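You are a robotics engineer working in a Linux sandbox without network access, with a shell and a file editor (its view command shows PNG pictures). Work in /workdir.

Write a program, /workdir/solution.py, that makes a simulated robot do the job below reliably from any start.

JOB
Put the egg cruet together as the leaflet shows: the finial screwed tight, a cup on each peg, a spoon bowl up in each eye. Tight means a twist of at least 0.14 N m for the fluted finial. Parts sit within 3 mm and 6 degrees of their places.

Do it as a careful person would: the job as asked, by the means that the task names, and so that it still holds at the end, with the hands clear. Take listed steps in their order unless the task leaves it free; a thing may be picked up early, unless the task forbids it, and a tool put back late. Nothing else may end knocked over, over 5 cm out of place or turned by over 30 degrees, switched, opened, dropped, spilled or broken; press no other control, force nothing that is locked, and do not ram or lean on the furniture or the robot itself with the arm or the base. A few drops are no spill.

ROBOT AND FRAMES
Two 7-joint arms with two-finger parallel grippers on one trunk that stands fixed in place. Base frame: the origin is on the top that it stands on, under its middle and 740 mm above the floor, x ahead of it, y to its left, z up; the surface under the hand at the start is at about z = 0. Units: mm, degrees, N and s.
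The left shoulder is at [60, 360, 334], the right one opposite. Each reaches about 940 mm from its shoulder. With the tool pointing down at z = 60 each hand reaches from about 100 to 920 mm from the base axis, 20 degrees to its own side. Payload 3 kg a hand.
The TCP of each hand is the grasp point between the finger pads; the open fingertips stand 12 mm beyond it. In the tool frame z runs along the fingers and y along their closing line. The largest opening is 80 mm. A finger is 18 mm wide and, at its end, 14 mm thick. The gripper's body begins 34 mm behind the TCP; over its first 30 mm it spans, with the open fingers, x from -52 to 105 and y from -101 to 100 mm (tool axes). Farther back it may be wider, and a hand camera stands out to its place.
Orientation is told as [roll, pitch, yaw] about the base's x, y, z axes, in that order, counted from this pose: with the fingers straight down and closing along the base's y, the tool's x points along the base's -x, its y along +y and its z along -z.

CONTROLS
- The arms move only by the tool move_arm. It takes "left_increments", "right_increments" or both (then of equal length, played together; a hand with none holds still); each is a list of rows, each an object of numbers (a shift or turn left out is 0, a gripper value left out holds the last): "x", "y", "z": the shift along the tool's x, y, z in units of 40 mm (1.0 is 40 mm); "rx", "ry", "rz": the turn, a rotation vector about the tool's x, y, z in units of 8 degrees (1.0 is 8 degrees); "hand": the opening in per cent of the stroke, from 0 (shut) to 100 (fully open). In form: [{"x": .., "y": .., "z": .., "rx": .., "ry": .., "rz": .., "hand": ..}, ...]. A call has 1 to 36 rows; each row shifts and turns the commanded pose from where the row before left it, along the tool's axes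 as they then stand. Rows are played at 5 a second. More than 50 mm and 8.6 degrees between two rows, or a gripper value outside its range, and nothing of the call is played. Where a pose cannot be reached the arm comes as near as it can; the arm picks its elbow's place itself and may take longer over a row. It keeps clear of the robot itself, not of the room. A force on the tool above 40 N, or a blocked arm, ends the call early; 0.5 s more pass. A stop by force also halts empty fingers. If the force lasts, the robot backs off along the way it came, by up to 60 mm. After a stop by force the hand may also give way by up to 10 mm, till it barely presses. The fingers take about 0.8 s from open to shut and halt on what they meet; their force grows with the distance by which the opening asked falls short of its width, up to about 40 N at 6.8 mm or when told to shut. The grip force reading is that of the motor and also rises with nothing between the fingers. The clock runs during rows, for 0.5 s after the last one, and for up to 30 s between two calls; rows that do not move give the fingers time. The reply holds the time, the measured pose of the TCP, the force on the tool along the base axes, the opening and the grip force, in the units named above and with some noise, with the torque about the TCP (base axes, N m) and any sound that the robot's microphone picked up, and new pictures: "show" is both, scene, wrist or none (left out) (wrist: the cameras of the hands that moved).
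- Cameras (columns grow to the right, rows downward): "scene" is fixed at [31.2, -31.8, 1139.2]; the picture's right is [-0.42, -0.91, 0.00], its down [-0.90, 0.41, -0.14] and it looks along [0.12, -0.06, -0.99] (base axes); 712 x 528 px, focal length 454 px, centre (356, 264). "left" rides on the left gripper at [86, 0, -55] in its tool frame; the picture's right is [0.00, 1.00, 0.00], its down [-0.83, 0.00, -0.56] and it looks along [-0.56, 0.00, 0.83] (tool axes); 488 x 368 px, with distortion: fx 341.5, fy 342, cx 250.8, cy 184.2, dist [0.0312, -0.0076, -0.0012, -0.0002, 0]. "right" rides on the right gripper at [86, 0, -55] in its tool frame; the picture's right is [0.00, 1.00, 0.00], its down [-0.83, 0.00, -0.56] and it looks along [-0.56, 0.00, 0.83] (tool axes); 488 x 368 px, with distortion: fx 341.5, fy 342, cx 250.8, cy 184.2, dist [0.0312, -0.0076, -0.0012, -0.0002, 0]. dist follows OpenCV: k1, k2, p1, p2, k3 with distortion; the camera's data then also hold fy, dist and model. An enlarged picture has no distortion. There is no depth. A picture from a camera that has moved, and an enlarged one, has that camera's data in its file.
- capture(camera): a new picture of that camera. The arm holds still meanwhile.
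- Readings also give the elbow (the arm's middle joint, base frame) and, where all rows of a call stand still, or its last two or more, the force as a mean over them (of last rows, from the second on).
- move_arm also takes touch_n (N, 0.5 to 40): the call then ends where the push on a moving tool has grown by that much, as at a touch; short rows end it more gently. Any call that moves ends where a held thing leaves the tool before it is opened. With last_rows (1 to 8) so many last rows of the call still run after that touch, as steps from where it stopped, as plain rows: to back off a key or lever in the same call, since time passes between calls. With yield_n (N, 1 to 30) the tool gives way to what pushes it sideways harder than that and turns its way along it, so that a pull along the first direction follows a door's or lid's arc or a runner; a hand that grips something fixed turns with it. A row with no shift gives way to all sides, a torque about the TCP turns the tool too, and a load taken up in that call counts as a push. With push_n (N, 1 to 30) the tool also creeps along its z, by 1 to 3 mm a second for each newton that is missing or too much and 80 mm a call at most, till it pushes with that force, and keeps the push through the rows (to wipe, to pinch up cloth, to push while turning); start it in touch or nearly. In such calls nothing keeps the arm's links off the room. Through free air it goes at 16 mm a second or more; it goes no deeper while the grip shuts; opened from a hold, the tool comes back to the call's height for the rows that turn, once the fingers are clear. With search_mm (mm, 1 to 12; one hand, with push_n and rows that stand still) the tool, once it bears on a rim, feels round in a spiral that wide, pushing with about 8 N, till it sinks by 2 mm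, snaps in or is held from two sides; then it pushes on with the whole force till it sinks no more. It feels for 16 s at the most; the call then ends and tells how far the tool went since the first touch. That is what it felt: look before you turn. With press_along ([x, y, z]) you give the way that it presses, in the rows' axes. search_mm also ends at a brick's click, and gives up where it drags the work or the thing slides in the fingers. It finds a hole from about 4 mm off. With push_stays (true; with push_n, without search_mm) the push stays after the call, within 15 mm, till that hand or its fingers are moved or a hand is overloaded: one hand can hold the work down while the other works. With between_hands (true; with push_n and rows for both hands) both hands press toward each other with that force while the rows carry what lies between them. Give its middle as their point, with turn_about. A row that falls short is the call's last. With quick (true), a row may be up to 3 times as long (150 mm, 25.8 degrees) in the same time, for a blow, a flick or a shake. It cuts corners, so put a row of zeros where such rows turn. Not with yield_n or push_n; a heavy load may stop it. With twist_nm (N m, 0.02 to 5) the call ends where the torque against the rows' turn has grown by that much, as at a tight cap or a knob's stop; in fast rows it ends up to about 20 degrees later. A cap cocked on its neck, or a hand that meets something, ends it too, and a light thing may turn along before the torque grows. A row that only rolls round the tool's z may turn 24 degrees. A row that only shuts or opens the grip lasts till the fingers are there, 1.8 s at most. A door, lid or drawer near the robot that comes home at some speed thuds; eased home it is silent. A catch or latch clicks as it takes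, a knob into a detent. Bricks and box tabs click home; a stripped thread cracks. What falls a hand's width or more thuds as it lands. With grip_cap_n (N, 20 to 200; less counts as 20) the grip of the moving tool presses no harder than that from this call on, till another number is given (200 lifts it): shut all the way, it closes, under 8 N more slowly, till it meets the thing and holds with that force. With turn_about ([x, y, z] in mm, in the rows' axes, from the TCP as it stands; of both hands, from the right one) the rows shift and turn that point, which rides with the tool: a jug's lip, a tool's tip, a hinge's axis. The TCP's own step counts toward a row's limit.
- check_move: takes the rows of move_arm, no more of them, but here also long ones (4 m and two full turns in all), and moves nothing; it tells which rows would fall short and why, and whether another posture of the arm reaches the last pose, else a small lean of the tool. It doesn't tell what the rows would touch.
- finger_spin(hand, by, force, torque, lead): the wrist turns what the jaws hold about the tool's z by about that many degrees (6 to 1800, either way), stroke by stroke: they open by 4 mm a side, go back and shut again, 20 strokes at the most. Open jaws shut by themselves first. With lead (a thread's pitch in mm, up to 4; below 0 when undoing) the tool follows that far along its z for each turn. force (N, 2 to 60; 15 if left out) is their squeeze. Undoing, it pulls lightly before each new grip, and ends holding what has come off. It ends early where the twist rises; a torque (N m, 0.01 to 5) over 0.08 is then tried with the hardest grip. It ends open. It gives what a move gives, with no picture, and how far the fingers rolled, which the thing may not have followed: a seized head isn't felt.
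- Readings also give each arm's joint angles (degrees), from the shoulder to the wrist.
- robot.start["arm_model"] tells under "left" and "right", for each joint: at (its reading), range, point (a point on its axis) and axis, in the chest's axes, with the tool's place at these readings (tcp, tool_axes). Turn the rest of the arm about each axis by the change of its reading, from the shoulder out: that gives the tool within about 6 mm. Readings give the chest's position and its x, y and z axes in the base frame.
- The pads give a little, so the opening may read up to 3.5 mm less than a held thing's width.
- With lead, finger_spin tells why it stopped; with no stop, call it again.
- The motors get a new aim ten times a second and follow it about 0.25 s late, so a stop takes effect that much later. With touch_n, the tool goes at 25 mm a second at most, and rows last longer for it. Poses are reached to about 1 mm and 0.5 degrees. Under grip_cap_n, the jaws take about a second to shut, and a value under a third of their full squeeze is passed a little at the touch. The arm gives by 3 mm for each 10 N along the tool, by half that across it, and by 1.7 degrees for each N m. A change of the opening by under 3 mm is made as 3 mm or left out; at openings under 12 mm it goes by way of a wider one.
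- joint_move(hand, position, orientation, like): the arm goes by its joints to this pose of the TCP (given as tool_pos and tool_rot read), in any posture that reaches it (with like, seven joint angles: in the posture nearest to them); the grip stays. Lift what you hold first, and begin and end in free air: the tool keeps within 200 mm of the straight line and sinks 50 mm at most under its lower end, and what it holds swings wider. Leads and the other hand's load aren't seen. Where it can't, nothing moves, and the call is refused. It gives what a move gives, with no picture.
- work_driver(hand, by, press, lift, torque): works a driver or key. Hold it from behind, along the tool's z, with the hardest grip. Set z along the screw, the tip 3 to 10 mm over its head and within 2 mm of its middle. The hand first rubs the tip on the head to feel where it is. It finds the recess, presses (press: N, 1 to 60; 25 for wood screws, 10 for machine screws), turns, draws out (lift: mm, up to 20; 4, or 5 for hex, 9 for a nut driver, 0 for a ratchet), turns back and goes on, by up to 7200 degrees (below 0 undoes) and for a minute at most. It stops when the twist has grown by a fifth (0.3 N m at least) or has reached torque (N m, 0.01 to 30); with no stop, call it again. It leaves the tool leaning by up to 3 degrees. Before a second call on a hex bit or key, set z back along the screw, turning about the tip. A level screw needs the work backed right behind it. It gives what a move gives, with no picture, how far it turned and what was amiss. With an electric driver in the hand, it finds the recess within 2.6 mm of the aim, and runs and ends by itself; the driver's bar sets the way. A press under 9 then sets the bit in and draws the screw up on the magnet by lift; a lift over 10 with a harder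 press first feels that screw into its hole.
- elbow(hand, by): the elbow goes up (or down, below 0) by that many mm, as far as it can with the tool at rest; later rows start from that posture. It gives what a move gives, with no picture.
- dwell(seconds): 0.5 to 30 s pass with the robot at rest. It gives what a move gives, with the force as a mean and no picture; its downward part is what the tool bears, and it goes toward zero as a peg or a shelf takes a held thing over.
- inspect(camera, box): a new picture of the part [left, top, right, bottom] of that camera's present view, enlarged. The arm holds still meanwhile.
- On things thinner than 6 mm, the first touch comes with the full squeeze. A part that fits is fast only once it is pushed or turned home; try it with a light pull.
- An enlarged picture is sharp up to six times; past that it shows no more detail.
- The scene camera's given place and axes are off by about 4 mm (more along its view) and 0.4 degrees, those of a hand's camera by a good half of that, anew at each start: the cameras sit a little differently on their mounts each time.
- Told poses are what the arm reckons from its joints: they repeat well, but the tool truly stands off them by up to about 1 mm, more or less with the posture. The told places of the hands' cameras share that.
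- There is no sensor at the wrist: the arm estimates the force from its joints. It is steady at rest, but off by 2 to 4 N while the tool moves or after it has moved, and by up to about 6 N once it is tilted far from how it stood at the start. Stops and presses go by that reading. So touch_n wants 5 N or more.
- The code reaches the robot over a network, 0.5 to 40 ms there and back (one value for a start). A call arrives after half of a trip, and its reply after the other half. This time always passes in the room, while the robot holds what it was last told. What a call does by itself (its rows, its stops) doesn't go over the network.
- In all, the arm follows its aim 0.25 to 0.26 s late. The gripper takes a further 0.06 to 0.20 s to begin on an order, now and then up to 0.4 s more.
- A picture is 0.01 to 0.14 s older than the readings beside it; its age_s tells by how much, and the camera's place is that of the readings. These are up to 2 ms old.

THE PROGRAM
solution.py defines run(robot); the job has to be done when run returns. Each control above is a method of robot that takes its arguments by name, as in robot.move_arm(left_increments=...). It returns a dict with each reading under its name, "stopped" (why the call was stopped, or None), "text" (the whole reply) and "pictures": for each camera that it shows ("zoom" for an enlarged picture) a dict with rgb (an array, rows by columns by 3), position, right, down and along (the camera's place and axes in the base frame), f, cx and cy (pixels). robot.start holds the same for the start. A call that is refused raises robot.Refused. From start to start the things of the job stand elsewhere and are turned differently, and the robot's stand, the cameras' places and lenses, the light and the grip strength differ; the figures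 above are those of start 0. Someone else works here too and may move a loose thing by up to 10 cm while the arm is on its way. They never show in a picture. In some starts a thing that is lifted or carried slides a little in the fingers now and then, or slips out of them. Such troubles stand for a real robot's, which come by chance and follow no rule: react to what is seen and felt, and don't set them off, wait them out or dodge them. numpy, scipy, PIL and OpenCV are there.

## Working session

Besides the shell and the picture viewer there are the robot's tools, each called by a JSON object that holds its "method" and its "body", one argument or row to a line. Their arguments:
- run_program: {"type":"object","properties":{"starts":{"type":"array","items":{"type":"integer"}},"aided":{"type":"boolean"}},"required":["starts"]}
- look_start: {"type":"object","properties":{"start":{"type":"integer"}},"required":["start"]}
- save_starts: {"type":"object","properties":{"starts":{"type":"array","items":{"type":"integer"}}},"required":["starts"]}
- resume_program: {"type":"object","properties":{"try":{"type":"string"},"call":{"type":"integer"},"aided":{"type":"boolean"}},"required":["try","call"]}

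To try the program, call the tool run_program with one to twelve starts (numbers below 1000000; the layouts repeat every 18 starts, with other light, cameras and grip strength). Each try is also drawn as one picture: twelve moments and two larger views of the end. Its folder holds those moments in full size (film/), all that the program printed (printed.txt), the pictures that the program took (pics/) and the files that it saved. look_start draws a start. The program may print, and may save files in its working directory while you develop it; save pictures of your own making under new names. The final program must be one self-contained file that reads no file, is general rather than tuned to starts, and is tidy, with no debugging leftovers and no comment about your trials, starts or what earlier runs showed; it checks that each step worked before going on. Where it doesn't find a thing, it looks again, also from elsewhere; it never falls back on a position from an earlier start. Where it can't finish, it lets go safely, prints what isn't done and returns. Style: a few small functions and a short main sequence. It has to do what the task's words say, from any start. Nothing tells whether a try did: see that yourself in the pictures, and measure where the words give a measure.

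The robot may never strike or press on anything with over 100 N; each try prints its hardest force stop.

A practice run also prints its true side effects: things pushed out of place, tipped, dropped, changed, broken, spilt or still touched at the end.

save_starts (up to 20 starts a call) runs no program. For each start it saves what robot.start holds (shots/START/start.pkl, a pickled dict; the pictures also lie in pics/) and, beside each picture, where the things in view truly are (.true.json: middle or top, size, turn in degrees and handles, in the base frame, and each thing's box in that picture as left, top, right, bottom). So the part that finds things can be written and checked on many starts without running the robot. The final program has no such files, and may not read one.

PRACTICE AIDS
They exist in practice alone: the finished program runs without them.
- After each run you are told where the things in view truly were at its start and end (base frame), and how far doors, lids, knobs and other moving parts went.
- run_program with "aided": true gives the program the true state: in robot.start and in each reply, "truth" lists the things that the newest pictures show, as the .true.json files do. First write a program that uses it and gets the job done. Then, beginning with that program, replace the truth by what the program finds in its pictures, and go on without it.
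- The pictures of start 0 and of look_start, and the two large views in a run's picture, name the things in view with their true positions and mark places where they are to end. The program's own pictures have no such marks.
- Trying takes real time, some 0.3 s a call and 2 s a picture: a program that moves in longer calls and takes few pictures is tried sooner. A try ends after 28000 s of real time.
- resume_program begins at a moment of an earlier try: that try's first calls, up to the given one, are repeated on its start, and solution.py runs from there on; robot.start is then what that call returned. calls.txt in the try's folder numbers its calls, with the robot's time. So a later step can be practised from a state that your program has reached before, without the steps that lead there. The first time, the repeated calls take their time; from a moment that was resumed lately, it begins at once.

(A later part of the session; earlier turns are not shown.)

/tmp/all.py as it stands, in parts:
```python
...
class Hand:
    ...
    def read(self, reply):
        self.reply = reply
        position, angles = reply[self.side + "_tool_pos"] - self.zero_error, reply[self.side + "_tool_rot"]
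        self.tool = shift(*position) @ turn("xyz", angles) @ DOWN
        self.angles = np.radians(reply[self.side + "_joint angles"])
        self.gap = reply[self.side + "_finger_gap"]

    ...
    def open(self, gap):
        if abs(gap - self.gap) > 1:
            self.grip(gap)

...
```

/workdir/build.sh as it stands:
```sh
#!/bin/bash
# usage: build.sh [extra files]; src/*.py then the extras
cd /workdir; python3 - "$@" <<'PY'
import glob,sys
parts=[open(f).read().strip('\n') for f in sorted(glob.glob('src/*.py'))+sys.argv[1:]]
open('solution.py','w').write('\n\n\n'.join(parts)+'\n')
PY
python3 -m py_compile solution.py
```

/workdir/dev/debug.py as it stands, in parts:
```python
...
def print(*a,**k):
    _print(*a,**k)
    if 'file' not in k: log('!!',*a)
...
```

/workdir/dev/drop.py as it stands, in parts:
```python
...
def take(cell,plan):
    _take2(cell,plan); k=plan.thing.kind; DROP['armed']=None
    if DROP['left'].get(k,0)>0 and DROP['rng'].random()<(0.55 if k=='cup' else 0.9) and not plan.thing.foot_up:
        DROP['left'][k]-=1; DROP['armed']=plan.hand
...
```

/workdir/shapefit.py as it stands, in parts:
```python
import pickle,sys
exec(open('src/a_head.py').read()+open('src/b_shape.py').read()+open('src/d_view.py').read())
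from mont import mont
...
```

```bash
cd /workdir && sed -i 's/plan.thing.foot_up/plan.thing.overturned/' dev/drop.py && python3 - <<'E'
import re
for f in ['src/e_fit.py','src/d_view.py']:
    s=open(f).read()
    print(f, repr(s[:40]), repr(s[-40:]))
E
./build.sh dev/debug.py; free -m; df -h /workdir | tail -1
```

```text
src/e_fit.py '\n\ndef lattice(spans, steps):\n    """All ' 'ion[:6]), shift(*solution[6:]) @ stand\n\n'
src/d_view.py '# --------------------------------------' ')[:, None], errors * np.sqrt(weights)\n\n\n'
               total        used        free      shared  buff/cache   available
Mem:            3984         399        3398          13         446        3585
Swap:              0           0           0
/dev/vda        252G  8.6G   73G  11% /
```

{"method": "run_program", "body": {
  "starts": [156,157,158,159,160,161,162,163,164,165,166,167]
}}

```text
start 156: the program ran to its end; ended at 1312 s after 716 calls; force stops 0; side effects: none; picture: runs/042_start156/film.png
truly, at the start (base frame, mm): spoon rest middle [450.0, 40.0, 24.0], turned -90.0 degrees; cream column middle [373.0, 87.0, 29.0], turned -164.0 degrees; spoon carrier middle [482.0, -304.0, 17.0], turned 16.0 degrees; plated egg cup middle [257.0, 73.0, 36.0], turned -150.0 degrees; egg spoon middle [254.0, -365.0, 65.0], turned -90.0 degrees; egg spoon middle [254.0, -415.0, 65.0], turned -90.0 degrees; plated egg cup middle [324.0, 169.0, 36.0], turned 140.0 degrees; egg spoon middle [254.0, -465.0, 65.0], turned -90.0 degrees; plated egg cup middle [379.0, 248.0, 36.0], turned -128.0 degrees; egg spoon middle [314.0, -366.0, 65.0], turned -90.0 degrees; plated egg cup middle [457.0, 146.0, 36.0], turned -5.0 degrees; egg spoon middle [314.0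, -415.0, 65.0], turned -90.0 degrees; plated egg cup middle [552.0, 206.0, 19.0], turned 70.0 degrees; egg spoon middle [314.0, -465.0, 65.0], turned -90.0 degrees; fluted finial middle [381.0, -332.0, 22.0], turned -49.0 degrees; cruet leaflet middle [630.0, -120.0, 133.0], turned -90.0 degrees
truly, at the end (base frame, mm): spoon rest middle [355.0, -119.0, 40.0], turned -60.0 degrees; cream column middle [355.0, -120.0, 75.0], turned -149.0 degrees; spoon carrier middle [355.0, -120.0, 103.0], turned 153.0 degrees; plated egg cup middle [290.0, -81.0, 52.0], turned -90.0 degrees; egg spoon middle [371.0, -145.0, 101.0], turned 31.0 degrees; plated egg cup middle [290.0, -157.0, 52.0], turned 83.0 degrees; egg spoon middle [325.0, -122.0, 101.0], turned -90.0 degrees; plated egg cup middle [422.0, -158.0, 52.0], turned 110.0 degrees; egg spoon middle [342.0, -146.0, 101.0], turned -30.0 degrees; plated egg cup middle [420.0, -82.0, 52.0], turned -158.0 degrees; egg spoon middle [368.0, -93.0, 101.0], turned 149.0 degrees; plated egg cup middle [355.0, -195.0, 52.0], turned -35.0 degrees; egg spoon middle [384.0, -119.0, 101.0], turned 89.0 degrees; plated egg cup middle [355.0, -45.0, 52.0], turned -132.0 degrees; egg spoon middle [339.0, -96.0, 101.0], turned -148.0 degrees; fluted finial middle [355.0, -120.0, 146.0], turned 5.0 degrees

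start 157: the program ran to its end; ended at 2580 s after 832 calls; force stops 0; side effects: none; picture: runs/042_start157/film.png
truly, at the start (base frame, mm): spoon rest middle [450.0, 140.0, 24.0], turned -90.0 degrees; cream column middle [328.0, 162.0, 29.0], turned 162.0 degrees; spoon carrier middle [463.0, -214.0, 17.0], turned 31.0 degrees; black collar middle [286.0, 371.0, 16.0], turned -107.0 degrees; plated egg cup middle [172.0, 95.0, 27.0], turned -56.0 degrees; egg spoon middle [254.0, -265.0, 65.0], turned -90.0 degrees; plated egg cup middle [29.0, 193.0, 27.0], turned 80.0 degrees; egg spoon middle [254.0, -315.0, 65.0], turned -90.0 degrees; plated egg cup middle [333.0, 248.0, 36.0], turned -72.0 degrees; egg spoon middle [254.0, -365.0, 65.0], turned -90.0 degrees; plated egg cup middle [428.0, 379.0, 36.0], turned 168.0 degrees; egg spoon middle [314.0, -266.0, 65.0], turned -90.0 degrees; plated egg cup middle [406.0, 239.0, 36.0], turned -171.0 degrees; egg spoon middle [314.0, -315.0, 65.0], turned -90.0 degrees; plated egg cup middle [576.0, 400.0, 19.0], turned -48.0 degrees; egg spoon middle [314.0, -365.0, 65.0], turned -90.0 degrees
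truly, at the end (base frame, mm): spoon rest middle [356.0, -20.0, 40.0], turned -74.0 degrees; cream column middle [355.0, -20.0, 75.0], turned -139.0 degrees; spoon carrier middle [355.0, -20.0, 103.0], turned 150.0 degrees; black collar middle [356.0, -20.0, 118.0], turned 167.0 degrees; plated egg cup middle [289.0, 18.0, 52.0], turned 49.0 degrees; egg spoon middle [254.0, -265.0, 65.0], turned -90.0 degrees; plated egg cup middle [35.0, 228.0, 19.0], turned -3.0 degrees; egg spoon middle [254.0, -315.0, 65.0], turned -90.0 degrees; plated egg cup middle [355.0, 56.0, 52.0], turned -27.0 degrees; egg spoon middle [254.0, -365.0, 65.0], turned -90.0 degrees; plated egg cup middle [421.0, -58.0, 52.0], turned 124.0 degrees; egg spoon middle [314.0, -266.0, 65.0], turned -90.0 degrees; plated egg cup middle [421.0, 17.0, 52.0], turned -151.0 degrees; egg spoon middle [314.0, -315.0, 65.0], turned -90.0 degrees; plated egg cup middle [356.0, -96.0, 52.0], turned -27.0 degrees; egg spoon middle [314.0, -365.0, 65.0], turned -90.0 degrees
Trying anew: the carrier is not in the fingers (opening 56.6 mm)
Trying anew: the right hand did not get through: stopped in row 5 (right hand): the held thing left the tool; the commanded pose is now the measured one
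Trying anew: the cup could not be taken
Trying anew: the cup could not be taken
Trying anew: the cup could not be taken
Trying anew: the cup could not be taken
Trying anew: the cup could not be taken
Trying anew: the cup could not be taken
Giving up: the cup could not be taken. Not done: placing the cups, placing the spoons.

start 158: the program ran to its end; ended at 1584 s after 848 calls; force stops 0; side effects: none; picture: runs/042_start158/film.png
truly, at the start (base frame, mm): spoon rest middle [450.0, 40.0, 24.0], turned -90.0 degrees; cream column middle [488.0, -143.0, 29.0], turned 33.0 degrees; spoon carrier middle [414.0, -337.0, 17.0], turned -173.0 degrees; black collar middle [184.0, 228.0, 9.0], turned 12.0 degrees; plated egg cup middle [234.0, 29.0, 36.0], turned 107.0 degrees; egg spoon middle [254.0, -365.0, 65.0], turned -90.0 degrees; plated egg cup middle [156.0, 169.0, 27.0], turned 48.0 degrees; egg spoon middle [254.0, -415.0, 65.0], turned -90.0 degrees; plated egg cup middle [332.0, 138.0, 36.0], turned 118.0 degrees; egg spoon middle [254.0, -465.0, 65.0], turned -90.0 degrees; plated egg cup middle [343.0, 269.0, 36.0], turned 25.0 degrees; egg spoon middle [314.0, -366.0, 65.0], turned -90.0 degrees; plated egg cup middle [470.0, 134.0, 36.0], turned -5.0 degrees; egg spoon middle [314.0, -415.0, 65.0], turned -90.0 degrees; plated egg cup middle [445.0, 198.0, 36.0], turned 11.0 degrees; egg spoon middle [314.0, -465.0, 65.0], turned -90.0 degrees
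truly, at the end (base frame, mm): spoon rest middle [355.0, -120.0, 40.0], turned -61.0 degrees; cream column middle [355.0, -121.0, 75.0], turned 167.0 degrees; spoon carrier middle [355.0, -120.0, 103.0], turned -91.0 degrees; black collar middle [355.0, -120.0, 118.0], turned -62.0 degrees; plated egg cup middle [289.0, -82.0, 52.0], turned 167.0 degrees; egg spoon middle [370.0, -146.0, 101.0], turned 29.0 degrees; plated egg cup middle [289.0, -158.0, 52.0], turned -87.0 degrees; egg spoon middle [326.0, -119.0, 101.0], turned -91.0 degrees; plated egg cup middle [355.0, -44.0, 52.0], turned 148.0 degrees; egg spoon middle [340.0, -146.0, 101.0], turned -30.0 degrees; plated egg cup middle [420.0, -158.0, 52.0], turned 10.0 degrees; egg spoon middle [371.0, -94.0, 101.0], turned 148.0 degrees; plated egg cup middle [355.0, -196.0, 52.0], turned 40.0 degrees; egg spoon middle [385.0, -120.0, 101.0], turned 88.0 degrees; plated egg cup middle [421.0, -83.0, 52.0], turned 10.0 degrees; egg spoon middle [341.0, -94.0, 101.0], turned -151.0 degrees

start 159: the program ran to its end; ended at 1473 s after 777 calls; force stops 0; side effects: none; picture: runs/042_start159/film.png
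truly, at the start (base frame, mm): spoon rest middle [450.0, 240.0, 24.0], turned -90.0 degrees; cream column middle [321.0, 215.0, 29.0], turned -36.0 degrees; spoon carrier middle [466.0, -106.0, 17.0], turned -76.0 degrees; black collar middle [115.0, 207.0, 7.0], turned -137.0 degrees; plated egg cup middle [257.0, 523.0, 18.0], turned -4.0 degrees; egg spoon middle [254.0, -165.0, 65.0], turned -90.0 degrees; plated egg cup middle [231.0, 312.0, 36.0], turned 177.0 degrees; egg spoon middle [254.0, -215.0, 65.0], turned -90.0 degrees; plated egg cup middle [318.0, 306.0, 36.0], turned -93.0 degrees; egg spoon middle [254.0, -265.0, 65.0], turned -90.0 degrees; plated egg cup middle [496.0, 525.0, 19.0], turned 90.0 degrees; egg spoon middle [314.0, -166.0, 65.0], turned -90.0 degrees; plated egg cup middle [426.0, 317.0, 36.0], turned -163.0 degrees; egg spoon middle [314.0, -215.0, 65.0], turned -90.0 degrees; plated egg cup middle [471.0, 408.0, 36.0], turned -177.0 degrees; egg spoon middle [314.0, -265.0, 65.0], turned -90.0 degrees
truly, at the end (base frame, mm): spoon rest middle [355.0, 81.0, 40.0], turned -60.0 degrees; cream column middle [356.0, 80.0, 75.0], turned 84.0 degrees; spoon carrier middle [356.0, 80.0, 103.0], turned 26.0 degrees; black collar middle [356.0, 80.0, 118.0], turned -155.0 degrees; plated egg cup middle [420.0, 41.0, 52.0], turned 45.0 degrees; egg spoon middle [368.0, 53.0, 101.0], turned 29.0 degrees; plated egg cup middle [289.0, 118.0, 52.0], turned -3.0 degrees; egg spoon middle [327.0, 82.0, 101.0], turned -90.0 degrees; plated egg cup middle [355.0, 157.0, 52.0], turned -18.0 degrees; egg spoon middle [340.0, 56.0, 101.0], turned -30.0 degrees; plated egg cup middle [355.0, 5.0, 52.0], turned 135.0 degrees; egg spoon middle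 [372.0, 104.0, 101.0], turned 149.0 degrees; plated egg cup middle [290.0, 41.0, 52.0], turned 106.0 degrees; egg spoon middle [385.0, 77.0, 101.0], turned 89.0 degrees; plated egg cup middle [421.0, 117.0, 52.0], turned 153.0 degrees; egg spoon middle [343.0, 107.0, 101.0], turned -150.0 degrees

start 160: the program ran to its end; ended at 1510 s after 795 calls; force stops 0; side effects: none; picture: runs/042_start160/film.png
truly, at the start (base frame, mm): spoon rest middle [450.0, 40.0, 24.0], turned -90.0 degrees; cream column middle [502.0, -253.0, 29.0], turned -71.0 degrees; spoon carrier middle [433.0, -321.0, 17.0], turned -180.0 degrees; egg spoon middle [254.0, -365.0, 65.0], turned -90.0 degrees; plated egg cup middle [252.0, 265.0, 36.0], turned 81.0 degrees; egg spoon middle [254.0, -415.0, 65.0], turned -90.0 degrees; plated egg cup middle [395.0, 182.0, 36.0], turned -179.0 degrees; egg spoon middle [254.0, -465.0, 65.0], turned -90.0 degrees; plated egg cup middle [365.0, 263.0, 36.0], turned 27.0 degrees; egg spoon middle [314.0, -366.0, 65.0], turned -90.0 degrees; plated egg cup middle [479.0, 210.0, 36.0], turned -84.0 degrees; egg spoon middle [314.0, -415.0, 65.0], turned -90.0 degrees; plated egg cup middle [451.0, 330.0, 19.0], turned 174.0 degrees; egg spoon middle [314.0, -465.0, 65.0], turned -90.0 degrees; fluted finial middle [501.0, -32.0, 22.0], turned 144.0 degrees; cruet leaflet middle [630.0, -120.0, 133.0], turned -90.0 degrees
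truly, at the end (base frame, mm): spoon rest middle [356.0, -120.0, 40.0], turned -73.0 degrees; cream column middle [355.0, -120.0, 75.0], turned 155.0 degrees; spoon carrier middle [355.0, -119.0, 103.0], turned -89.0 degrees; plated egg cup middle [290.0, -158.0, 52.0], turned -36.0 degrees; egg spoon middle [371.0, -145.0, 101.0], turned 30.0 degrees; plated egg cup middle [420.0, -82.0, 52.0], turned 126.0 degrees; egg spoon middle [326.0, -120.0, 101.0], turned -90.0 degrees; plated egg cup middle [355.0, -196.0, 52.0], turned 151.0 degrees; egg spoon middle [340.0, -146.0, 101.0], turned -30.0 degrees; plated egg cup middle [421.0, -157.0, 52.0], turned -17.0 degrees; egg spoon middle [370.0, -93.0, 101.0], turned 150.0 degrees; plated egg cup middle [289.0, -82.0, 52.0], turned -84.0 degrees; egg spoon middle [385.0, -118.0, 101.0], turned 89.0 degrees; plated egg cup middle [355.0, -45.0, 52.0], turned -96.0 degrees; egg spoon middle [339.0, -93.0, 101.0], turned -149.0 degrees; fluted finial middle [355.0, -120.0, 146.0], turned 58.0 degrees

start 161: the program ran to its end; ended at 1424 s after 769 calls; force stops 0; side effects: none; picture: runs/042_start161/film.png
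truly, at the start (base frame, mm): spoon rest middle [465.0, 152.0, 24.0], turned -6.0 degrees; cream column middle [337.0, 180.0, 29.0], turned -45.0 degrees; spoon carrier middle [414.0, -185.0, 17.0], turned -92.0 degrees; black collar middle [256.0, 235.0, 16.0], turned 10.0 degrees; plated egg cup middle [229.0, 377.0, 36.0], turned 84.0 degrees; egg spoon middle [254.0, -265.0, 65.0], turned -90.0 degrees; plated egg cup middle [211.0, 298.0, 36.0], turned -91.0 degrees; egg spoon middle [254.0, -315.0, 65.0], turned -90.0 degrees; plated egg cup middle [442.0, 426.0, 19.0], turned 2.0 degrees; egg spoon middle [254.0, -365.0, 65.0], turned -90.0 degrees; plated egg cup middle [374.0, 312.0, 36.0], turned 147.0 degrees; egg spoon middle [314.0, -266.0, 65.0], turned -90.0 degrees; plated egg cup middle [472.0, 231.0, 36.0], turned 3.0 degrees; egg spoon middle [314.0, -315.0, 65.0], turned -90.0 degrees; plated egg cup middle [466.0, 298.0, 36.0], turned 2.0 degrees; egg spoon middle [314.0, -365.0, 65.0], turned -90.0 degrees
truly, at the end (base frame, mm): spoon rest middle [356.0, -20.0, 40.0], turned 29.0 degrees; cream column middle [356.0, -20.0, 75.0], turned -46.0 degrees; spoon carrier middle [355.0, -19.0, 103.0], turned -30.0 degrees; plated egg cup middle [355.0, 57.0, 52.0], turned 160.0 degrees; egg spoon middle [370.0, -46.0, 101.0], turned 28.0 degrees; plated egg cup middle [289.0, 19.0, 52.0], turned 104.0 degrees; egg spoon middle [325.0, -19.0, 101.0], turned -89.0 degrees; plated egg cup middle [355.0, -95.0, 52.0], turned 81.0 degrees; egg spoon middle [339.0, -46.0, 101.0], turned -30.0 degrees; plated egg cup middle [290.0, -59.0, 52.0], turned 11.0 degrees; egg spoon middle [369.0, 7.0, 101.0], turned 151.0 degrees; plated egg cup middle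 [420.0, -58.0, 52.0], turned 3.0 degrees; egg spoon middle [384.0, -19.0, 101.0], turned 91.0 degrees; plated egg cup middle [421.0, 19.0, 52.0], turned 15.0 degrees; egg spoon middle [340.0, 6.0, 101.0], turned -150.0 degrees; fluted finial middle [355.0, -20.0, 146.0], turned -30.0 degrees

start 162: the program ran to its end; ended at 1572 s after 824 calls; force stops 0; side effects: none; picture: runs/042_start162/film.png
truly, at the start (base frame, mm): spoon rest middle [450.0, 40.0, 24.0], turned -90.0 degrees; cream column middle [356.0, 79.0, 29.0], turned 113.0 degrees; spoon carrier middle [442.0, -339.0, 17.0], turned -66.0 degrees; black collar middle [97.0, 234.0, 7.0], turned -72.0 degrees; plated egg cup middle [273.0, 243.0, 36.0], turned 65.0 degrees; egg spoon middle [254.0, -365.0, 65.0], turned -90.0 degrees; plated egg cup middle [129.0, 158.0, 27.0], turned 52.0 degrees; egg spoon middle [254.0, -415.0, 65.0], turned -90.0 degrees; plated egg cup middle [438.0, 218.0, 36.0], turned -117.0 degrees; egg spoon middle [254.0, -465.0, 65.0], turned -90.0 degrees; plated egg cup middle [546.0, 273.0, 19.0], turned 4.0 degrees; egg spoon middle [314.0, -366.0, 65.0], turned -90.0 degrees; plated egg cup middle [481.0, 121.0, 36.0], turned 83.0 degrees; egg spoon middle [314.0, -415.0, 65.0], turned -90.0 degrees; plated egg cup middle [364.0, 200.0, 36.0], turned 132.0 degrees; egg spoon middle [314.0, -465.0, 65.0], turned -90.0 degrees
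truly, at the end (base frame, mm): spoon rest middle [355.0, -120.0, 40.0], turned -60.0 degrees; cream column middle [355.0, -121.0, 75.0], turned 166.0 degrees; spoon carrier middle [355.0, -119.0, 103.0], turned 28.0 degrees; black collar middle [355.0, -120.0, 118.0], turned -73.0 degrees; plated egg cup middle [290.0, -81.0, 52.0], turned -172.0 degrees; egg spoon middle [370.0, -146.0, 101.0], turned 29.0 degrees; plated egg cup middle [290.0, -158.0, 52.0], turned -38.0 degrees; egg spoon middle [325.0, -119.0, 101.0], turned -90.0 degrees; plated egg cup middle [421.0, -159.0, 52.0], turned -129.0 degrees; egg spoon middle [339.0, -144.0, 101.0], turned -31.0 degrees; plated egg cup middle [355.0, -45.0, 52.0], turned -150.0 degrees; egg spoon middle [371.0, -95.0, 101.0], turned 149.0 degrees; plated egg cup middle [420.0, -82.0, 52.0], turned 40.0 degrees; egg spoon middle [386.0, -121.0, 101.0], turned 89.0 degrees; plated egg cup middle [355.0, -196.0, 52.0], turned 87.0 degrees; egg spoon middle [341.0, -93.0, 101.0], turned -150.0 degrees
Trying anew: the cup is not where it was seen

start 163: the program ran to its end; ended at 1524 s after 805 calls; force stops 0; side effects: none; picture: runs/042_start163/film.png
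truly, at the start (base frame, mm): spoon rest middle [450.0, 40.0, 24.0], turned -90.0 degrees; cream column middle [320.0, 46.0, 29.0], turned -151.0 degrees; spoon carrier middle [446.0, -324.0, 17.0], turned -72.0 degrees; black collar middle [89.0, 146.0, 7.0], turned -158.0 degrees; plated egg cup middle [246.0, 224.0, 36.0], turned -100.0 degrees; egg spoon middle [254.0, -365.0, 65.0], turned -90.0 degrees; plated egg cup middle [107.0, 75.0, 27.0], turned 19.0 degrees; egg spoon middle [254.0, -415.0, 65.0], turned -90.0 degrees; plated egg cup middle [366.0, 123.0, 36.0], turned 175.0 degrees; egg spoon middle [254.0, -465.0, 65.0], turned -90.0 degrees; plated egg cup middle [331.0, 237.0, 36.0], turned 89.0 degrees; egg spoon middle [314.0, -366.0, 65.0], turned -90.0 degrees; plated egg cup middle [482.0, 263.0, 36.0], turned -47.0 degrees; egg spoon middle [314.0, -415.0, 65.0], turned -90.0 degrees; egg spoon middle [314.0, -465.0, 65.0], turned -90.0 degrees; fluted finial middle [355.0, -280.0, 29.0], turned -90.0 degrees
truly, at the end (base frame, mm): spoon rest middle [355.0, -120.0, 40.0], turned -60.0 degrees; cream column middle [354.0, -120.0, 75.0], turned -60.0 degrees; spoon carrier middle [355.0, -119.0, 103.0], turned 30.0 degrees; black collar middle [355.0, -120.0, 118.0], turned 142.0 degrees; plated egg cup middle [289.0, -159.0, 52.0], turned 125.0 degrees; egg spoon middle [370.0, -145.0, 101.0], turned 30.0 degrees; plated egg cup middle [421.0, -157.0, 52.0], turned -11.0 degrees; egg spoon middle [326.0, -119.0, 101.0], turned -90.0 degrees; plated egg cup middle [355.0, -196.0, 52.0], turned 160.0 degrees; egg spoon middle [340.0, -146.0, 101.0], turned -30.0 degrees; plated egg cup middle [290.0, -82.0, 52.0], turned -167.0 degrees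; egg spoon middle [370.0, -93.0, 101.0], turned 149.0 degrees; plated egg cup middle [420.0, -82.0, 52.0], turned -46.0 degrees; egg spoon middle [386.0, -120.0, 101.0], turned 89.0 degrees; plated egg cup middle [355.0, -44.0, 52.0], turned 119.0 degrees; egg spoon middle [341.0, -94.0, 101.0], turned -150.0 degrees

start 164: the program ran to its end; ended at 1532 s after 806 calls; force stops 0; side effects: none; picture: runs/042_start164/film.png
truly, at the start (base frame, mm): spoon rest middle [464.0, 38.0, 24.0], turned 93.0 degrees; cream column middle [373.0, 15.0, 29.0], turned -54.0 degrees; spoon carrier middle [482.0, -313.0, 17.0], turned 6.0 degrees; black collar middle [284.0, 141.0, 16.0], turned 59.0 degrees; egg spoon middle [254.0, -365.0, 65.0], turned -90.0 degrees; plated egg cup middle [219.0, 226.0, 36.0], turned -172.0 degrees; egg spoon middle [254.0, -415.0, 65.0], turned -90.0 degrees; plated egg cup middle [332.0, 103.0, 36.0], turned 95.0 degrees; egg spoon middle [254.0, -465.0, 65.0], turned -90.0 degrees; plated egg cup middle [383.0, 249.0, 36.0], turned -91.0 degrees; egg spoon middle [314.0, -366.0, 65.0], turned -90.0 degrees; plated egg cup middle [501.0, 134.0, 36.0], turned -36.0 degrees; egg spoon middle [314.0, -415.0, 65.0], turned -90.0 degrees; plated egg cup middle [322.0, 274.0, 36.0], turned -10.0 degrees; egg spoon middle [314.0, -465.0, 65.0], turned -90.0 degrees; fluted finial middle [494.0, -34.0, 22.0], turned 152.0 degrees
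truly, at the end (base frame, mm): spoon rest middle [356.0, -120.0, 40.0], turned 138.0 degrees; cream column middle [356.0, -120.0, 75.0], turned -22.0 degrees; spoon carrier middle [355.0, -120.0, 103.0], turned 150.0 degrees; plated egg cup middle [289.0, -157.0, 52.0], turned 5.0 degrees; egg spoon middle [371.0, -145.0, 101.0], turned 30.0 degrees; plated egg cup middle [290.0, -82.0, 52.0], turned -52.0 degrees; egg spoon middle [325.0, -120.0, 101.0], turned -90.0 degrees; plated egg cup middle [356.0, -196.0, 52.0], turned 65.0 degrees; egg spoon middle [339.0, -146.0, 101.0], turned -30.0 degrees; plated egg cup middle [422.0, -81.0, 52.0], turned -61.0 degrees; egg spoon middle [370.0, -94.0, 101.0], turned 149.0 degrees; plated egg cup middle [421.0, -157.0, 52.0], turned -112.0 degrees; egg spoon middle [385.0, -119.0, 101.0], turned 90.0 degrees; plated egg cup middle [355.0, -43.0, 52.0], turned 50.0 degrees; egg spoon middle [339.0, -94.0, 101.0], turned -150.0 degrees; fluted finial middle [355.0, -120.0, 146.0], turned 15.0 degrees

start 165: the program ran to its end; ended at 1625 s after 882 calls; force stops 0; side effects: none; picture: runs/042_start165/film.png
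truly, at the start (base frame, mm): spoon rest middle [450.0, 40.0, 24.0], turned -90.0 degrees; cream column middle [328.0, 49.0, 29.0], turned 47.0 degrees; spoon carrier middle [450.0, -280.0, 17.0], turned -90.0 degrees; black collar middle [186.0, 244.0, 9.0], turned -85.0 degrees; plated egg cup middle [174.0, 2.0, 27.0], turned 109.0 degrees; egg spoon middle [254.0, -365.0, 65.0], turned -90.0 degrees; plated egg cup middle [130.0, 94.0, 27.0], turned -132.0 degrees; egg spoon middle [254.0, -415.0, 65.0], turned -90.0 degrees; plated egg cup middle [350.0, 135.0, 36.0], turned -90.0 degrees; egg spoon middle [254.0, -465.0, 65.0], turned -90.0 degrees; plated egg cup middle [492.0, 197.0, 36.0], turned -163.0 degrees; egg spoon middle [314.0, -366.0, 65.0], turned -90.0 degrees; plated egg cup middle [501.0, 275.0, 36.0], turned -23.0 degrees; egg spoon middle [314.0, -415.0, 65.0], turned -90.0 degrees; plated egg cup middle [417.0, 250.0, 36.0], turned 144.0 degrees; egg spoon middle [314.0, -465.0, 65.0], turned -90.0 degrees
truly, at the end (base frame, mm): spoon rest middle [355.0, -120.0, 40.0], turned -68.0 degrees; cream column middle [355.0, -120.0, 75.0], turned 18.0 degrees; spoon carrier middle [356.0, -120.0, 103.0], turned -89.0 degrees; black collar middle [355.0, -120.0, 118.0], turned 46.0 degrees; plated egg cup middle [290.0, -81.0, 52.0], turned -163.0 degrees; egg spoon middle [370.0, -145.0, 101.0], turned 30.0 degrees; plated egg cup middle [289.0, -157.0, 52.0], turned 47.0 degrees; egg spoon middle [326.0, -120.0, 101.0], turned -96.0 degrees; plated egg cup middle [355.0, -195.0, 52.0], turned -104.0 degrees; egg spoon middle [341.0, -145.0, 101.0], turned -30.0 degrees; plated egg cup middle [421.0, -157.0, 52.0], turned -178.0 degrees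; egg spoon middle [370.0, -95.0, 101.0], turned 149.0 degrees; plated egg cup middle [420.0, -82.0, 52.0], turned -68.0 degrees; egg spoon middle [386.0, -120.0, 101.0], turned 90.0 degrees; plated egg cup middle [356.0, -44.0, 52.0], turned -140.0 degrees; egg spoon middle [341.0, -94.0, 101.0], turned -151.0 degrees
Trying anew: the right hand did not get through: stopped in row 3 (right hand): the held thing left the tool; the commanded pose is now the measured one
Trying anew: the fingers met something at the cup

start 166: the program ran to its end; ended at 1429 s after 781 calls; force stops 0; side effects: none; picture: runs/042_start166/film.png
truly, at the start (base frame, mm): spoon rest middle [450.0, 40.0, 24.0], turned -90.0 degrees; cream column middle [381.0, 8.0, 29.0], turned -87.0 degrees; spoon carrier middle [462.0, -338.0, 17.0], turned 93.0 degrees; black collar middle [210.0, 96.0, 16.0], turned -118.0 degrees; plated egg cup middle [267.0, 186.0, 36.0], turned 126.0 degrees; egg spoon middle [254.0, -365.0, 65.0], turned -90.0 degrees; egg spoon middle [254.0, -415.0, 65.0], turned -90.0 degrees; plated egg cup middle [343.0, 156.0, 36.0], turned -32.0 degrees; egg spoon middle [254.0, -465.0, 65.0], turned -90.0 degrees; plated egg cup middle [550.0, 279.0, 19.0], turned 96.0 degrees; egg spoon middle [314.0, -366.0, 65.0], turned -90.0 degrees; plated egg cup middle [421.0, 151.0, 36.0], turned 42.0 degrees; egg spoon middle [314.0, -415.0, 65.0], turned -90.0 degrees; plated egg cup middle [406.0, 233.0, 36.0], turned 80.0 degrees; egg spoon middle [314.0, -465.0, 65.0], turned -90.0 degrees; fluted finial middle [355.0, -280.0, 29.0], turned -90.0 degrees
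truly, at the end (base frame, mm): spoon rest middle [355.0, -119.0, 40.0], turned -60.0 degrees; cream column middle [354.0, -120.0, 75.0], turned -76.0 degrees; spoon carrier middle [355.0, -119.0, 103.0], turned -149.0 degrees; plated egg cup middle [289.0, -81.0, 52.0], turned -144.0 degrees; egg spoon middle [370.0, -145.0, 101.0], turned 31.0 degrees; plated egg cup middle [289.0, -158.0, 52.0], turned -42.0 degrees; egg spoon middle [325.0, -119.0, 101.0], turned -90.0 degrees; plated egg cup middle [355.0, -196.0, 52.0], turned -76.0 degrees; egg spoon middle [341.0, -145.0, 101.0], turned -29.0 degrees; plated egg cup middle [355.0, -45.0, 52.0], turned -96.0 degrees; egg spoon middle [370.0, -93.0, 101.0], turned 148.0 degrees; plated egg cup middle [421.0, -82.0, 52.0], turned 42.0 degrees; egg spoon middle [385.0, -119.0, 101.0], turned 87.0 degrees; plated egg cup middle [420.0, -158.0, 52.0], turned 64.0 degrees; egg spoon middle [340.0, -94.0, 101.0], turned -149.0 degrees; fluted finial middle [355.0, -120.0, 146.0], turned -50.0 degrees

start 167: the program ran to its end; ended at 1828 s after 969 calls; force stops 0; side effects: none; picture: runs/042_start167/film.png
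truly, at the start (base frame, mm): spoon rest middle [450.0, 140.0, 24.0], turned -90.0 degrees; cream column middle [488.0, 55.0, 29.0], turned -43.0 degrees; spoon carrier middle [429.0, -236.0, 17.0], turned 88.0 degrees; black collar middle [155.0, 238.0, 7.0], turned -164.0 degrees; plated egg cup middle [284.0, 187.0, 36.0], turned 31.0 degrees; egg spoon middle [254.0, -265.0, 65.0], turned -90.0 degrees; plated egg cup middle [269.0, 360.0, 36.0], turned -165.0 degrees; egg spoon middle [254.0, -315.0, 65.0], turned -90.0 degrees; plated egg cup middle [549.0, 223.0, 18.0], turned -94.0 degrees; egg spoon middle [254.0, -365.0, 65.0], turned -90.0 degrees; plated egg cup middle [334.0, 292.0, 36.0], turned -176.0 degrees; egg spoon middle [314.0, -266.0, 65.0], turned -90.0 degrees; plated egg cup middle [400.0, 280.0, 36.0], turned 34.0 degrees; egg spoon middle [314.0, -315.0, 65.0], turned -90.0 degrees; plated egg cup middle [402.0, 355.0, 36.0], turned -178.0 degrees; egg spoon middle [314.0, -365.0, 65.0], turned -90.0 degrees
truly, at the end (base frame, mm): spoon rest middle [355.0, -20.0, 40.0], turned -60.0 degrees; cream column middle [354.0, -20.0, 75.0], turned 97.0 degrees; spoon carrier middle [355.0, -19.0, 103.0], turned 31.0 degrees; black collar middle [355.0, -20.0, 118.0], turned -103.0 degrees; plated egg cup middle [290.0, 19.0, 52.0], turned 91.0 degrees; egg spoon middle [370.0, -45.0, 101.0], turned 26.0 degrees; plated egg cup middle [354.0, 57.0, 52.0], turned -27.0 degrees; egg spoon middle [325.0, -20.0, 101.0], turned -90.0 degrees; plated egg cup middle [289.0, -58.0, 52.0], turned -75.0 degrees; egg spoon middle [342.0, -46.0, 101.0], turned -31.0 degrees; plated egg cup middle [421.0, -57.0, 52.0], turned -176.0 degrees; egg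 spoon middle [370.0, 7.0, 101.0], turned 150.0 degrees; plated egg cup middle [355.0, -96.0, 52.0], turned -15.0 degrees; egg spoon middle [385.0, -19.0, 101.0], turned 90.0 degrees; plated egg cup middle [421.0, 17.0, 52.0], turned 160.0 degrees; egg spoon middle [340.0, 6.0, 101.0], turned -149.0 degrees
Trying anew: the right hand did not get through: stopped in row 4 (right hand): the held thing left the tool; the commanded pose is now the measured one
Trying anew: the cup is not in the fingers (opening 31.0 mm)
Trying anew: the left hand did not get through: stopped in row 4 (left hand): the held thing left the tool; the commanded pose is now the measured one
```

```bash
cd /workdir; grep -n "" runs/042_start157/log.txt | awk -F: '$1>=1' | grep -v "usual d\|see_held\|seen_in_seat" | tail -130 | cut -c1-210
```

```text
121:[639 1322s] choose_plan none cpu 1
122:[654 1368s] approach refused left (48 222 31) yaw -29 tilt 59 cpu 1
123:[664 1368s] approach refused left (48 222 31) yaw -39 tilt 59 cpu 1
124:[664 1368s] choose_plan none cpu 8
125:[664 1368s] make_room done cpu 35
126:[669 1383s] choose_plan none cpu 1
127:[669 1383s] choose_plan none cpu 2
128:[669 1383s] make_room done cpu 27
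129:[673 1414s] choose_plan none cpu 1
130:[673 1414s] choose_plan none cpu 2
131:[673 1414s] make_room done cpu 28
132:[677 1446s] choose_plan none cpu 1
133:[677 1446s] choose_plan none cpu 2
134:[677 1446s] make_room done cpu 29
135:[677 1446s] !! Trying anew: the cup could not be taken
136:[682 1480s] choose_plan none cpu 1
137:[682 1480s] choose_plan none cpu 2
138:[682 1480s] make_room done cpu 29
139:[686 1512s] choose_plan none cpu 1
140:[686 1512s] choose_plan none cpu 2
141:[686 1512s] make_room done cpu 27
142:[690 1543s] choose_plan none cpu 1
143:[690 1543s] choose_plan none cpu 2
144:[690 1543s] make_room done cpu 26
145:[694 1573s] choose_plan none cpu 1
146:[694 1573s] choose_plan none cpu 2
147:[694 1573s] make_room done cpu 27
148:[698 1604s] choose_plan none cpu 1
149:[698 1604s] choose_plan none cpu 2
150:[698 1604s] make_room done cpu 27
151:[702 1634s] choose_plan none cpu 1
152:[702 1634s] choose_plan none cpu 2
153:[702 1634s] make_room done cpu 25
154:[702 1634s] !! Trying anew: the cup could not be taken
155:[707 1664s] choose_plan none cpu 1
156:[707 1664s] choose_plan none cpu 2
157:[707 1664s] make_room done cpu 25
158:[711 1692s] choose_plan none cpu 1
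159:[711 1692s] choose_plan none cpu 2
160:[711 1692s] make_room done cpu 24
161:[715 1720s] choose_plan none cpu 1
162:[715 1720s] choose_plan none cpu 2
163:[715 1720s] make_room done cpu 24
164:[719 1748s] choose_plan none cpu 1
165:[719 1748s] choose_plan none cpu 2
166:[719 1748s] make_room done cpu 26
167:[723 1778s] choose_plan none cpu 1
168:[723 1778s] choose_plan none cpu 2
169:[723 1778s] make_room done cpu 25
170:[727 1806s] choose_plan none cpu 1
171:[727 1806s] choose_plan none cpu 2
172:[727 1806s] make_room done cpu 28
173:[727 1806s] !! Trying anew: the cup could not be taken
174:[732 1839s] choose_plan none cpu 1
175:[732 1839s] choose_plan none cpu 2
176:[732 1839s] make_room done cpu 26
177:[736 1869s] choose_plan none cpu 1
178:[736 1869s] choose_plan none cpu 2
179:[736 1869s] make_room done cpu 27
180:[740 1899s] choose_plan none cpu 1
181:[740 1899s] choose_plan none cpu 2
182:[740 1899s] make_room done cpu 28
183:[744 1932s] choose_plan none cpu 1
184:[744 1932s] choose_plan none cpu 2
185:[744 1932s] make_room done cpu 28
186:[748 1963s] choose_plan none cpu 1
187:[748 1963s] choose_plan none cpu 2
188:[748 1963s] make_room done cpu 30
189:[752 1996s] choose_plan none cpu 1
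190:[752 1996s] choose_plan none cpu 2
191:[752 1996s] make_room done cpu 30
192:[752 1996s] !! Trying anew: the cup could not be taken
193:[757 2030s] choose_plan none cpu 1
194:[757 2030s] choose_plan none cpu 2
195:[757 2030s] make_room done cpu 25
196:[761 2060s] choose_plan none cpu 1
197:[761 2060s] choose_plan none cpu 2
198:[761 2060s] make_room done cpu 29
199:[765 2092s] choose_plan none cpu 1
200:[765 2092s] choose_plan none cpu 2
201:[765 2092s] make_room done cpu 27
202:[769 2123s] choose_plan none cpu 1
203:[769 2123s] choose_plan none cpu 2
204:[769 2123s] make_room done cpu 25
205:[773 2152s] choose_plan none cpu 1
206:[773 2152s] choose_plan none cpu 2
207:[773 2152s] make_room done cpu 24
208:[777 2179s] choose_plan none cpu 1
209:[777 2179s] choose_plan none cpu 2
210:[777 2179s] make_room done cpu 23
211:[777 2179s] !! Trying anew: the cup could not be taken
212:[782 2207s] choose_plan none cpu 1
213:[782 2207s] choose_plan none cpu 1
214:[782 2207s] make_room done cpu 23
215:[786 2234s] choose_plan none cpu 1
216:[786 2234s] choose_plan none cpu 1
217:[786 2234s] make_room done cpu 24
218:[790 2261s] choose_plan none cpu 1
219:[790 2261s] choose_plan none cpu 2
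220:[790 2261s] make_room done cpu 28
221:[794 2293s] choose_plan none cpu 1
222:[794 2293s] choose_plan none cpu 2
223:[794 2293s] make_room done cpu 29
224:[798 2326s] choose_plan none cpu 1
225:[798 2326s] choose_plan none cpu 2
226:[798 2326s] make_room done cpu 28
227:[802 2358s] choose_plan none cpu 1
228:[802 2358s] choose_plan none cpu 2
229:[802 2358s] make_room done cpu 26
230:[802 2358s] !! Trying anew: the cup could not be taken
231:[807 2390s] choose_plan none cpu 1
232:[807 2390s] choose_plan none cpu 2
233:[807 2390s] make_room done cpu 26
234:[811 2419s] choose_plan none cpu 1
235:[811 2419s] choose_plan none cpu 2
236:[811 2419s] make_room done cpu 27
237:[815 2450s] choose_plan none cpu 1
238:[815 2450s] choose_plan none cpu 2
239:[815 2450s] make_room done cpu 29
240:[819 2482s] choose_plan none cpu 1
241:[819 2482s] choose_plan none cpu 2
242:[819 2482s] make_room done cpu 26
243:[823 2512s] choose_plan none cpu 1
244:[823 2512s] choose_plan none cpu 2
245:[823 2512s] make_room done cpu 26
246:[827 2542s] choose_plan none cpu 1
247:[827 2542s] choose_plan none cpu 2
248:[827 2542s] make_room done cpu 26
249:[827 2542s] !! Giving up: the cup could not be taken. Not done: placing the cups, placing the spoons.
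250:[832 2580s] END real 4698 cpu 1417
```

View /workdir/runs/042_start157/film.png

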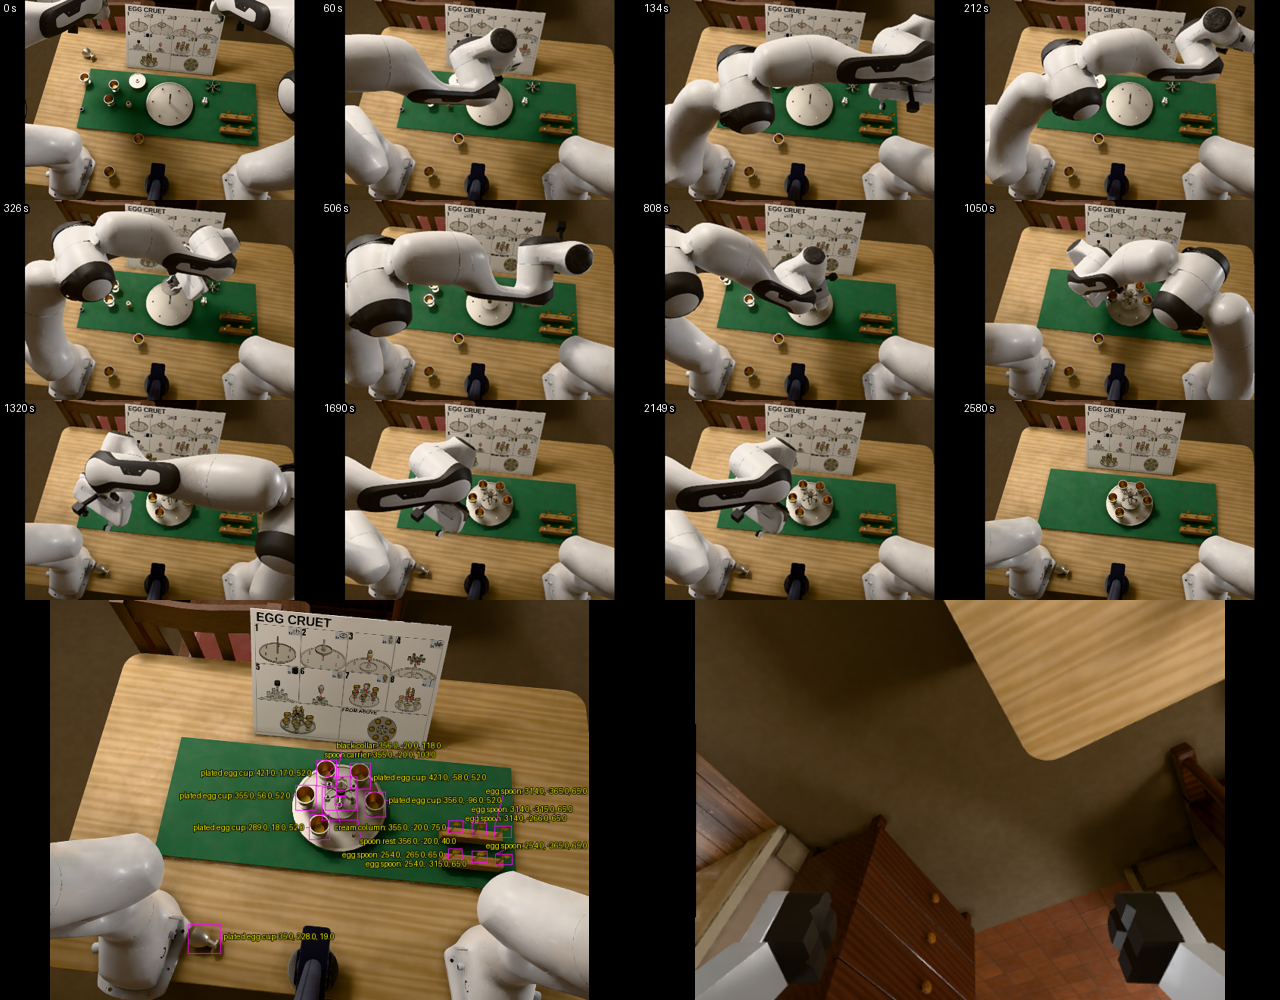

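```bash
cd /workdir && grep -v "usual d\|seen_in_seat" runs/042_start157/log.txt | awk -F'[][ ]' '$2>=520 && $2<=670' | cut -c1-230; grep -n "carrier" runs/042_start157/log.txt | head -20 | cut -c1-200; cat /tmp/t72.py
```

```text
[521 1040s] take gap 42.9 cpu 0
[526 1045s]   see_held cup d [-0.7 -0.1 -0.7  0.3  1.5  0.2] share 0.68 shown 0.58 ev 63 (354.4 54.1 55.8) ln 1.4
[530 1052s] lower True dz -0.5 cpu 0
[543 1068s] choose_plan cup [172.  95.  27.] right cost 0.4 | (174 95 51) yaw 15 tilt 45 -> (289 18 76) yaw 119 tilt 45 cpu 1
[545 1070s]   sees cup d [-0.2 -0.4  0.  -0.   0.  -0. ] share 0.85 shown 1.00 ev 164 (172.0 94.2 -0.0) ln 0.0
[552 1081s] take gap 41.8 cpu 0
[557 1088s]   see_held cup d [-0.5 -0.1 -0.3  0.2  0.6  0.1] share 0.77 shown 0.56 ev 75 (290.4 16.1 57.3) ln 0.8
[561 1094s] lower True dz -0.9 cpu 0
[569 1107s] choose_plan none cpu 3
[569 1107s] choose_plan none cpu 2
[569 1107s] make_room done cpu 27
[573 1140s] choose_plan none cpu 2
[573 1140s] choose_plan none cpu 3
[573 1140s] make_room done cpu 27
[589 1189s] approach refused left (26 191 50) yaw -164 tilt 52 cpu 1
[599 1189s] approach refused left (31 190 50) yaw -29 tilt 51 cpu 1
[606 1214s] choose_plan cup [ 29. 192.  27.] right cost 15.3 | (31 190 50) yaw -29 tilt 59 -> (287 -58 76) yaw -165 tilt 60 cpu 12
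[608 1216s]   sees cup d [-0.4  1.   0.  -0.  -0.  -0. ] share 0.86 shown 0.84 ev 139 (28.6 193.2 0.0) ln 0.0
[616 1228s] take gap 41.8 cpu 0
[618 1231s]   * move_arm row 5 (right hand): the held thing left the tool;   [78.2, 191.2, 150.7] F [-0.9, 0.1, -2.3] gap 16.0
[618 1231s] !! Trying anew: the right hand did not get through: stopped in row 5 (right hand): the held thing left the tool; the commanded pose is now the measured one
[621 1236s] drop [('cup', [77.0, 192.0, 128.0])] cpu 0
[626 1243s] identify [ 48. 246.] -> ('cup', [35.7, 227.5, 19.4], 85) cpu 8
[631 1258s] choose_plan none cpu 1
[631 1258s] choose_plan none cpu 2
[631 1258s] make_room done cpu 28
[635 1291s] choose_plan none cpu 1
[635 1291s] choose_plan none cpu 2
[635 1291s] make_room done cpu 28
[639 1322s] choose_plan none cpu 1
[654 1368s] approach refused left (48 222 31) yaw -29 tilt 59 cpu 1
[664 1368s] approach refused left (48 222 31) yaw -39 tilt 59 cpu 1
[664 1368s] choose_plan none cpu 8
[664 1368s] make_room done cpu 35
[669 1383s] choose_plan none cpu 1
[669 1383s] choose_plan none cpu 2
[669 1383s] make_room done cpu 27
7:[54 111s] identify [ 456. -228.] -> ('carrier', [462.5, -215.2, 17.0], 0) cpu 2
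32:[224 424s] choose_plan carrier [ 463. -215.   17.] left cost 1.5 | (461 -215 25) yaw -148 tilt 30 -> (356 -21 111) yaw -30 tilt 29 cpu 1
33:[225 424s]   sees carrier d [ 0.3  0.8  0.   0.  -0.   0. ] share 0.77 shown 1.00 ev 377 (462.8 -214.4 9.0) ln 0.0
35:[232 435s] !! Trying anew: the carrier is not in the fingers (opening 56.6 mm)
36:[234 438s] drop [('carrier', [462.0, -214.0, 42.0])] cpu 0
37:[239 443s] identify [ 459. -228.] -> ('carrier', [462.7, -214.9, 17.0], 0) cpu 10
39:[270 514s] choose_plan carrier [ 463. -215.   17.] left cost 1.5 | (461 -215 25) yaw -148 tilt 30 -> (356 -21 111) yaw -30 tilt 29 cpu 1
40:[271 514s]   sees carrier d [ 0.   0.5  0.   0.  -0.  -0. ] share 0.77 shown 1.00 ev 375 (462.7 -214.4 9.0) ln 0.0
43:[283 531s]   see_held carrier d [-0.2 -0.1 -0.1  0.1 -0.4 -0.1] share 0.67 shown 0.73 ev 210 (355.2 -20.2 152.2) ln 0.7
45:[289 541s]   seen_in_seat carrier d [ 0.3 -0.3 -0.6  0.2  0.  -0. ] share 0.68 shown 1.00 ev 298 (354.9 -20.9 94.9) ln 0.2
62:[400 856s]   finial_gap carrier d [ 0.1  0.1 -0.3  0.  -0.  -0.1] share 0.60 shown 0.75 ev 157 (355.2 -20.5 95.2) ln 0.0
exec(open('/workdir/dev/data.py').read())
def desc(T): return '(%d %d %d) yaw %d tilt %d'%(*T[:3,3],heading(np.cross(T[:3,1],UP)),np.degrees(np.arcsin(T[2,0])))
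Cell.approach=lambda *a,**k:True
def take(cell,plan): cell.plan=plan; print('  take',plan.thing.kind,plan.thing.middle.round(),plan.hand.side,'%.1f'%plan.cost,'w',plan.grip.width,desc(plan.pick.tool),'->',desc(plan.place.tool),'lean %.0f'%lean(plan.place.tool@plan.hold),'%.0fs'%(time.time()-t0),flush=True)
def set_down(cell,hand,frames):
    t=cell.plan.thing; t.frame=cell.plan.place.tool@cell.plan.hold
    if t.kind=='rest' and t.lies: t.frame=shift(*t.middle[:2],9)
Cell.search=Cell.survey=Cell.look_over=lambda *a:None
for kind,pos,tilt,yaw in eval(sys.argv[1]):
    cell=Cell(Fake(5)); truth,sy=layout(5); sc=cell.scene=truth_scene(None,truth,sy); t0=time.time()
    order=STACK+('cup',); done=order[:order.index(kind)]
    sc.things=[t for t in sc.things if t.kind not in done+(kind,)]
    for k in done:
        t=Thing(k,np.eye(4)); sc.things.append(t); t.frame=t.seat=free_seats(cell,k)[0]
    if kind=='cup':
        for s in free_seats(cell,'cup')[2:5]: t=Thing('cup',s); t.seat=s; sc.things.append(t)
    p=np.array([*pos,0.]); sc.things.append(Thing(kind,shift(*pos,sc.floor(p))@turn('z',yaw)@resting(kind,tilt)))
    print(kind,pos,tilt,yaw,sy)
    try: fetch(cell,kind)
    except Trouble as e: print(e,'%.0fs'%(time.time()-t0))
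```

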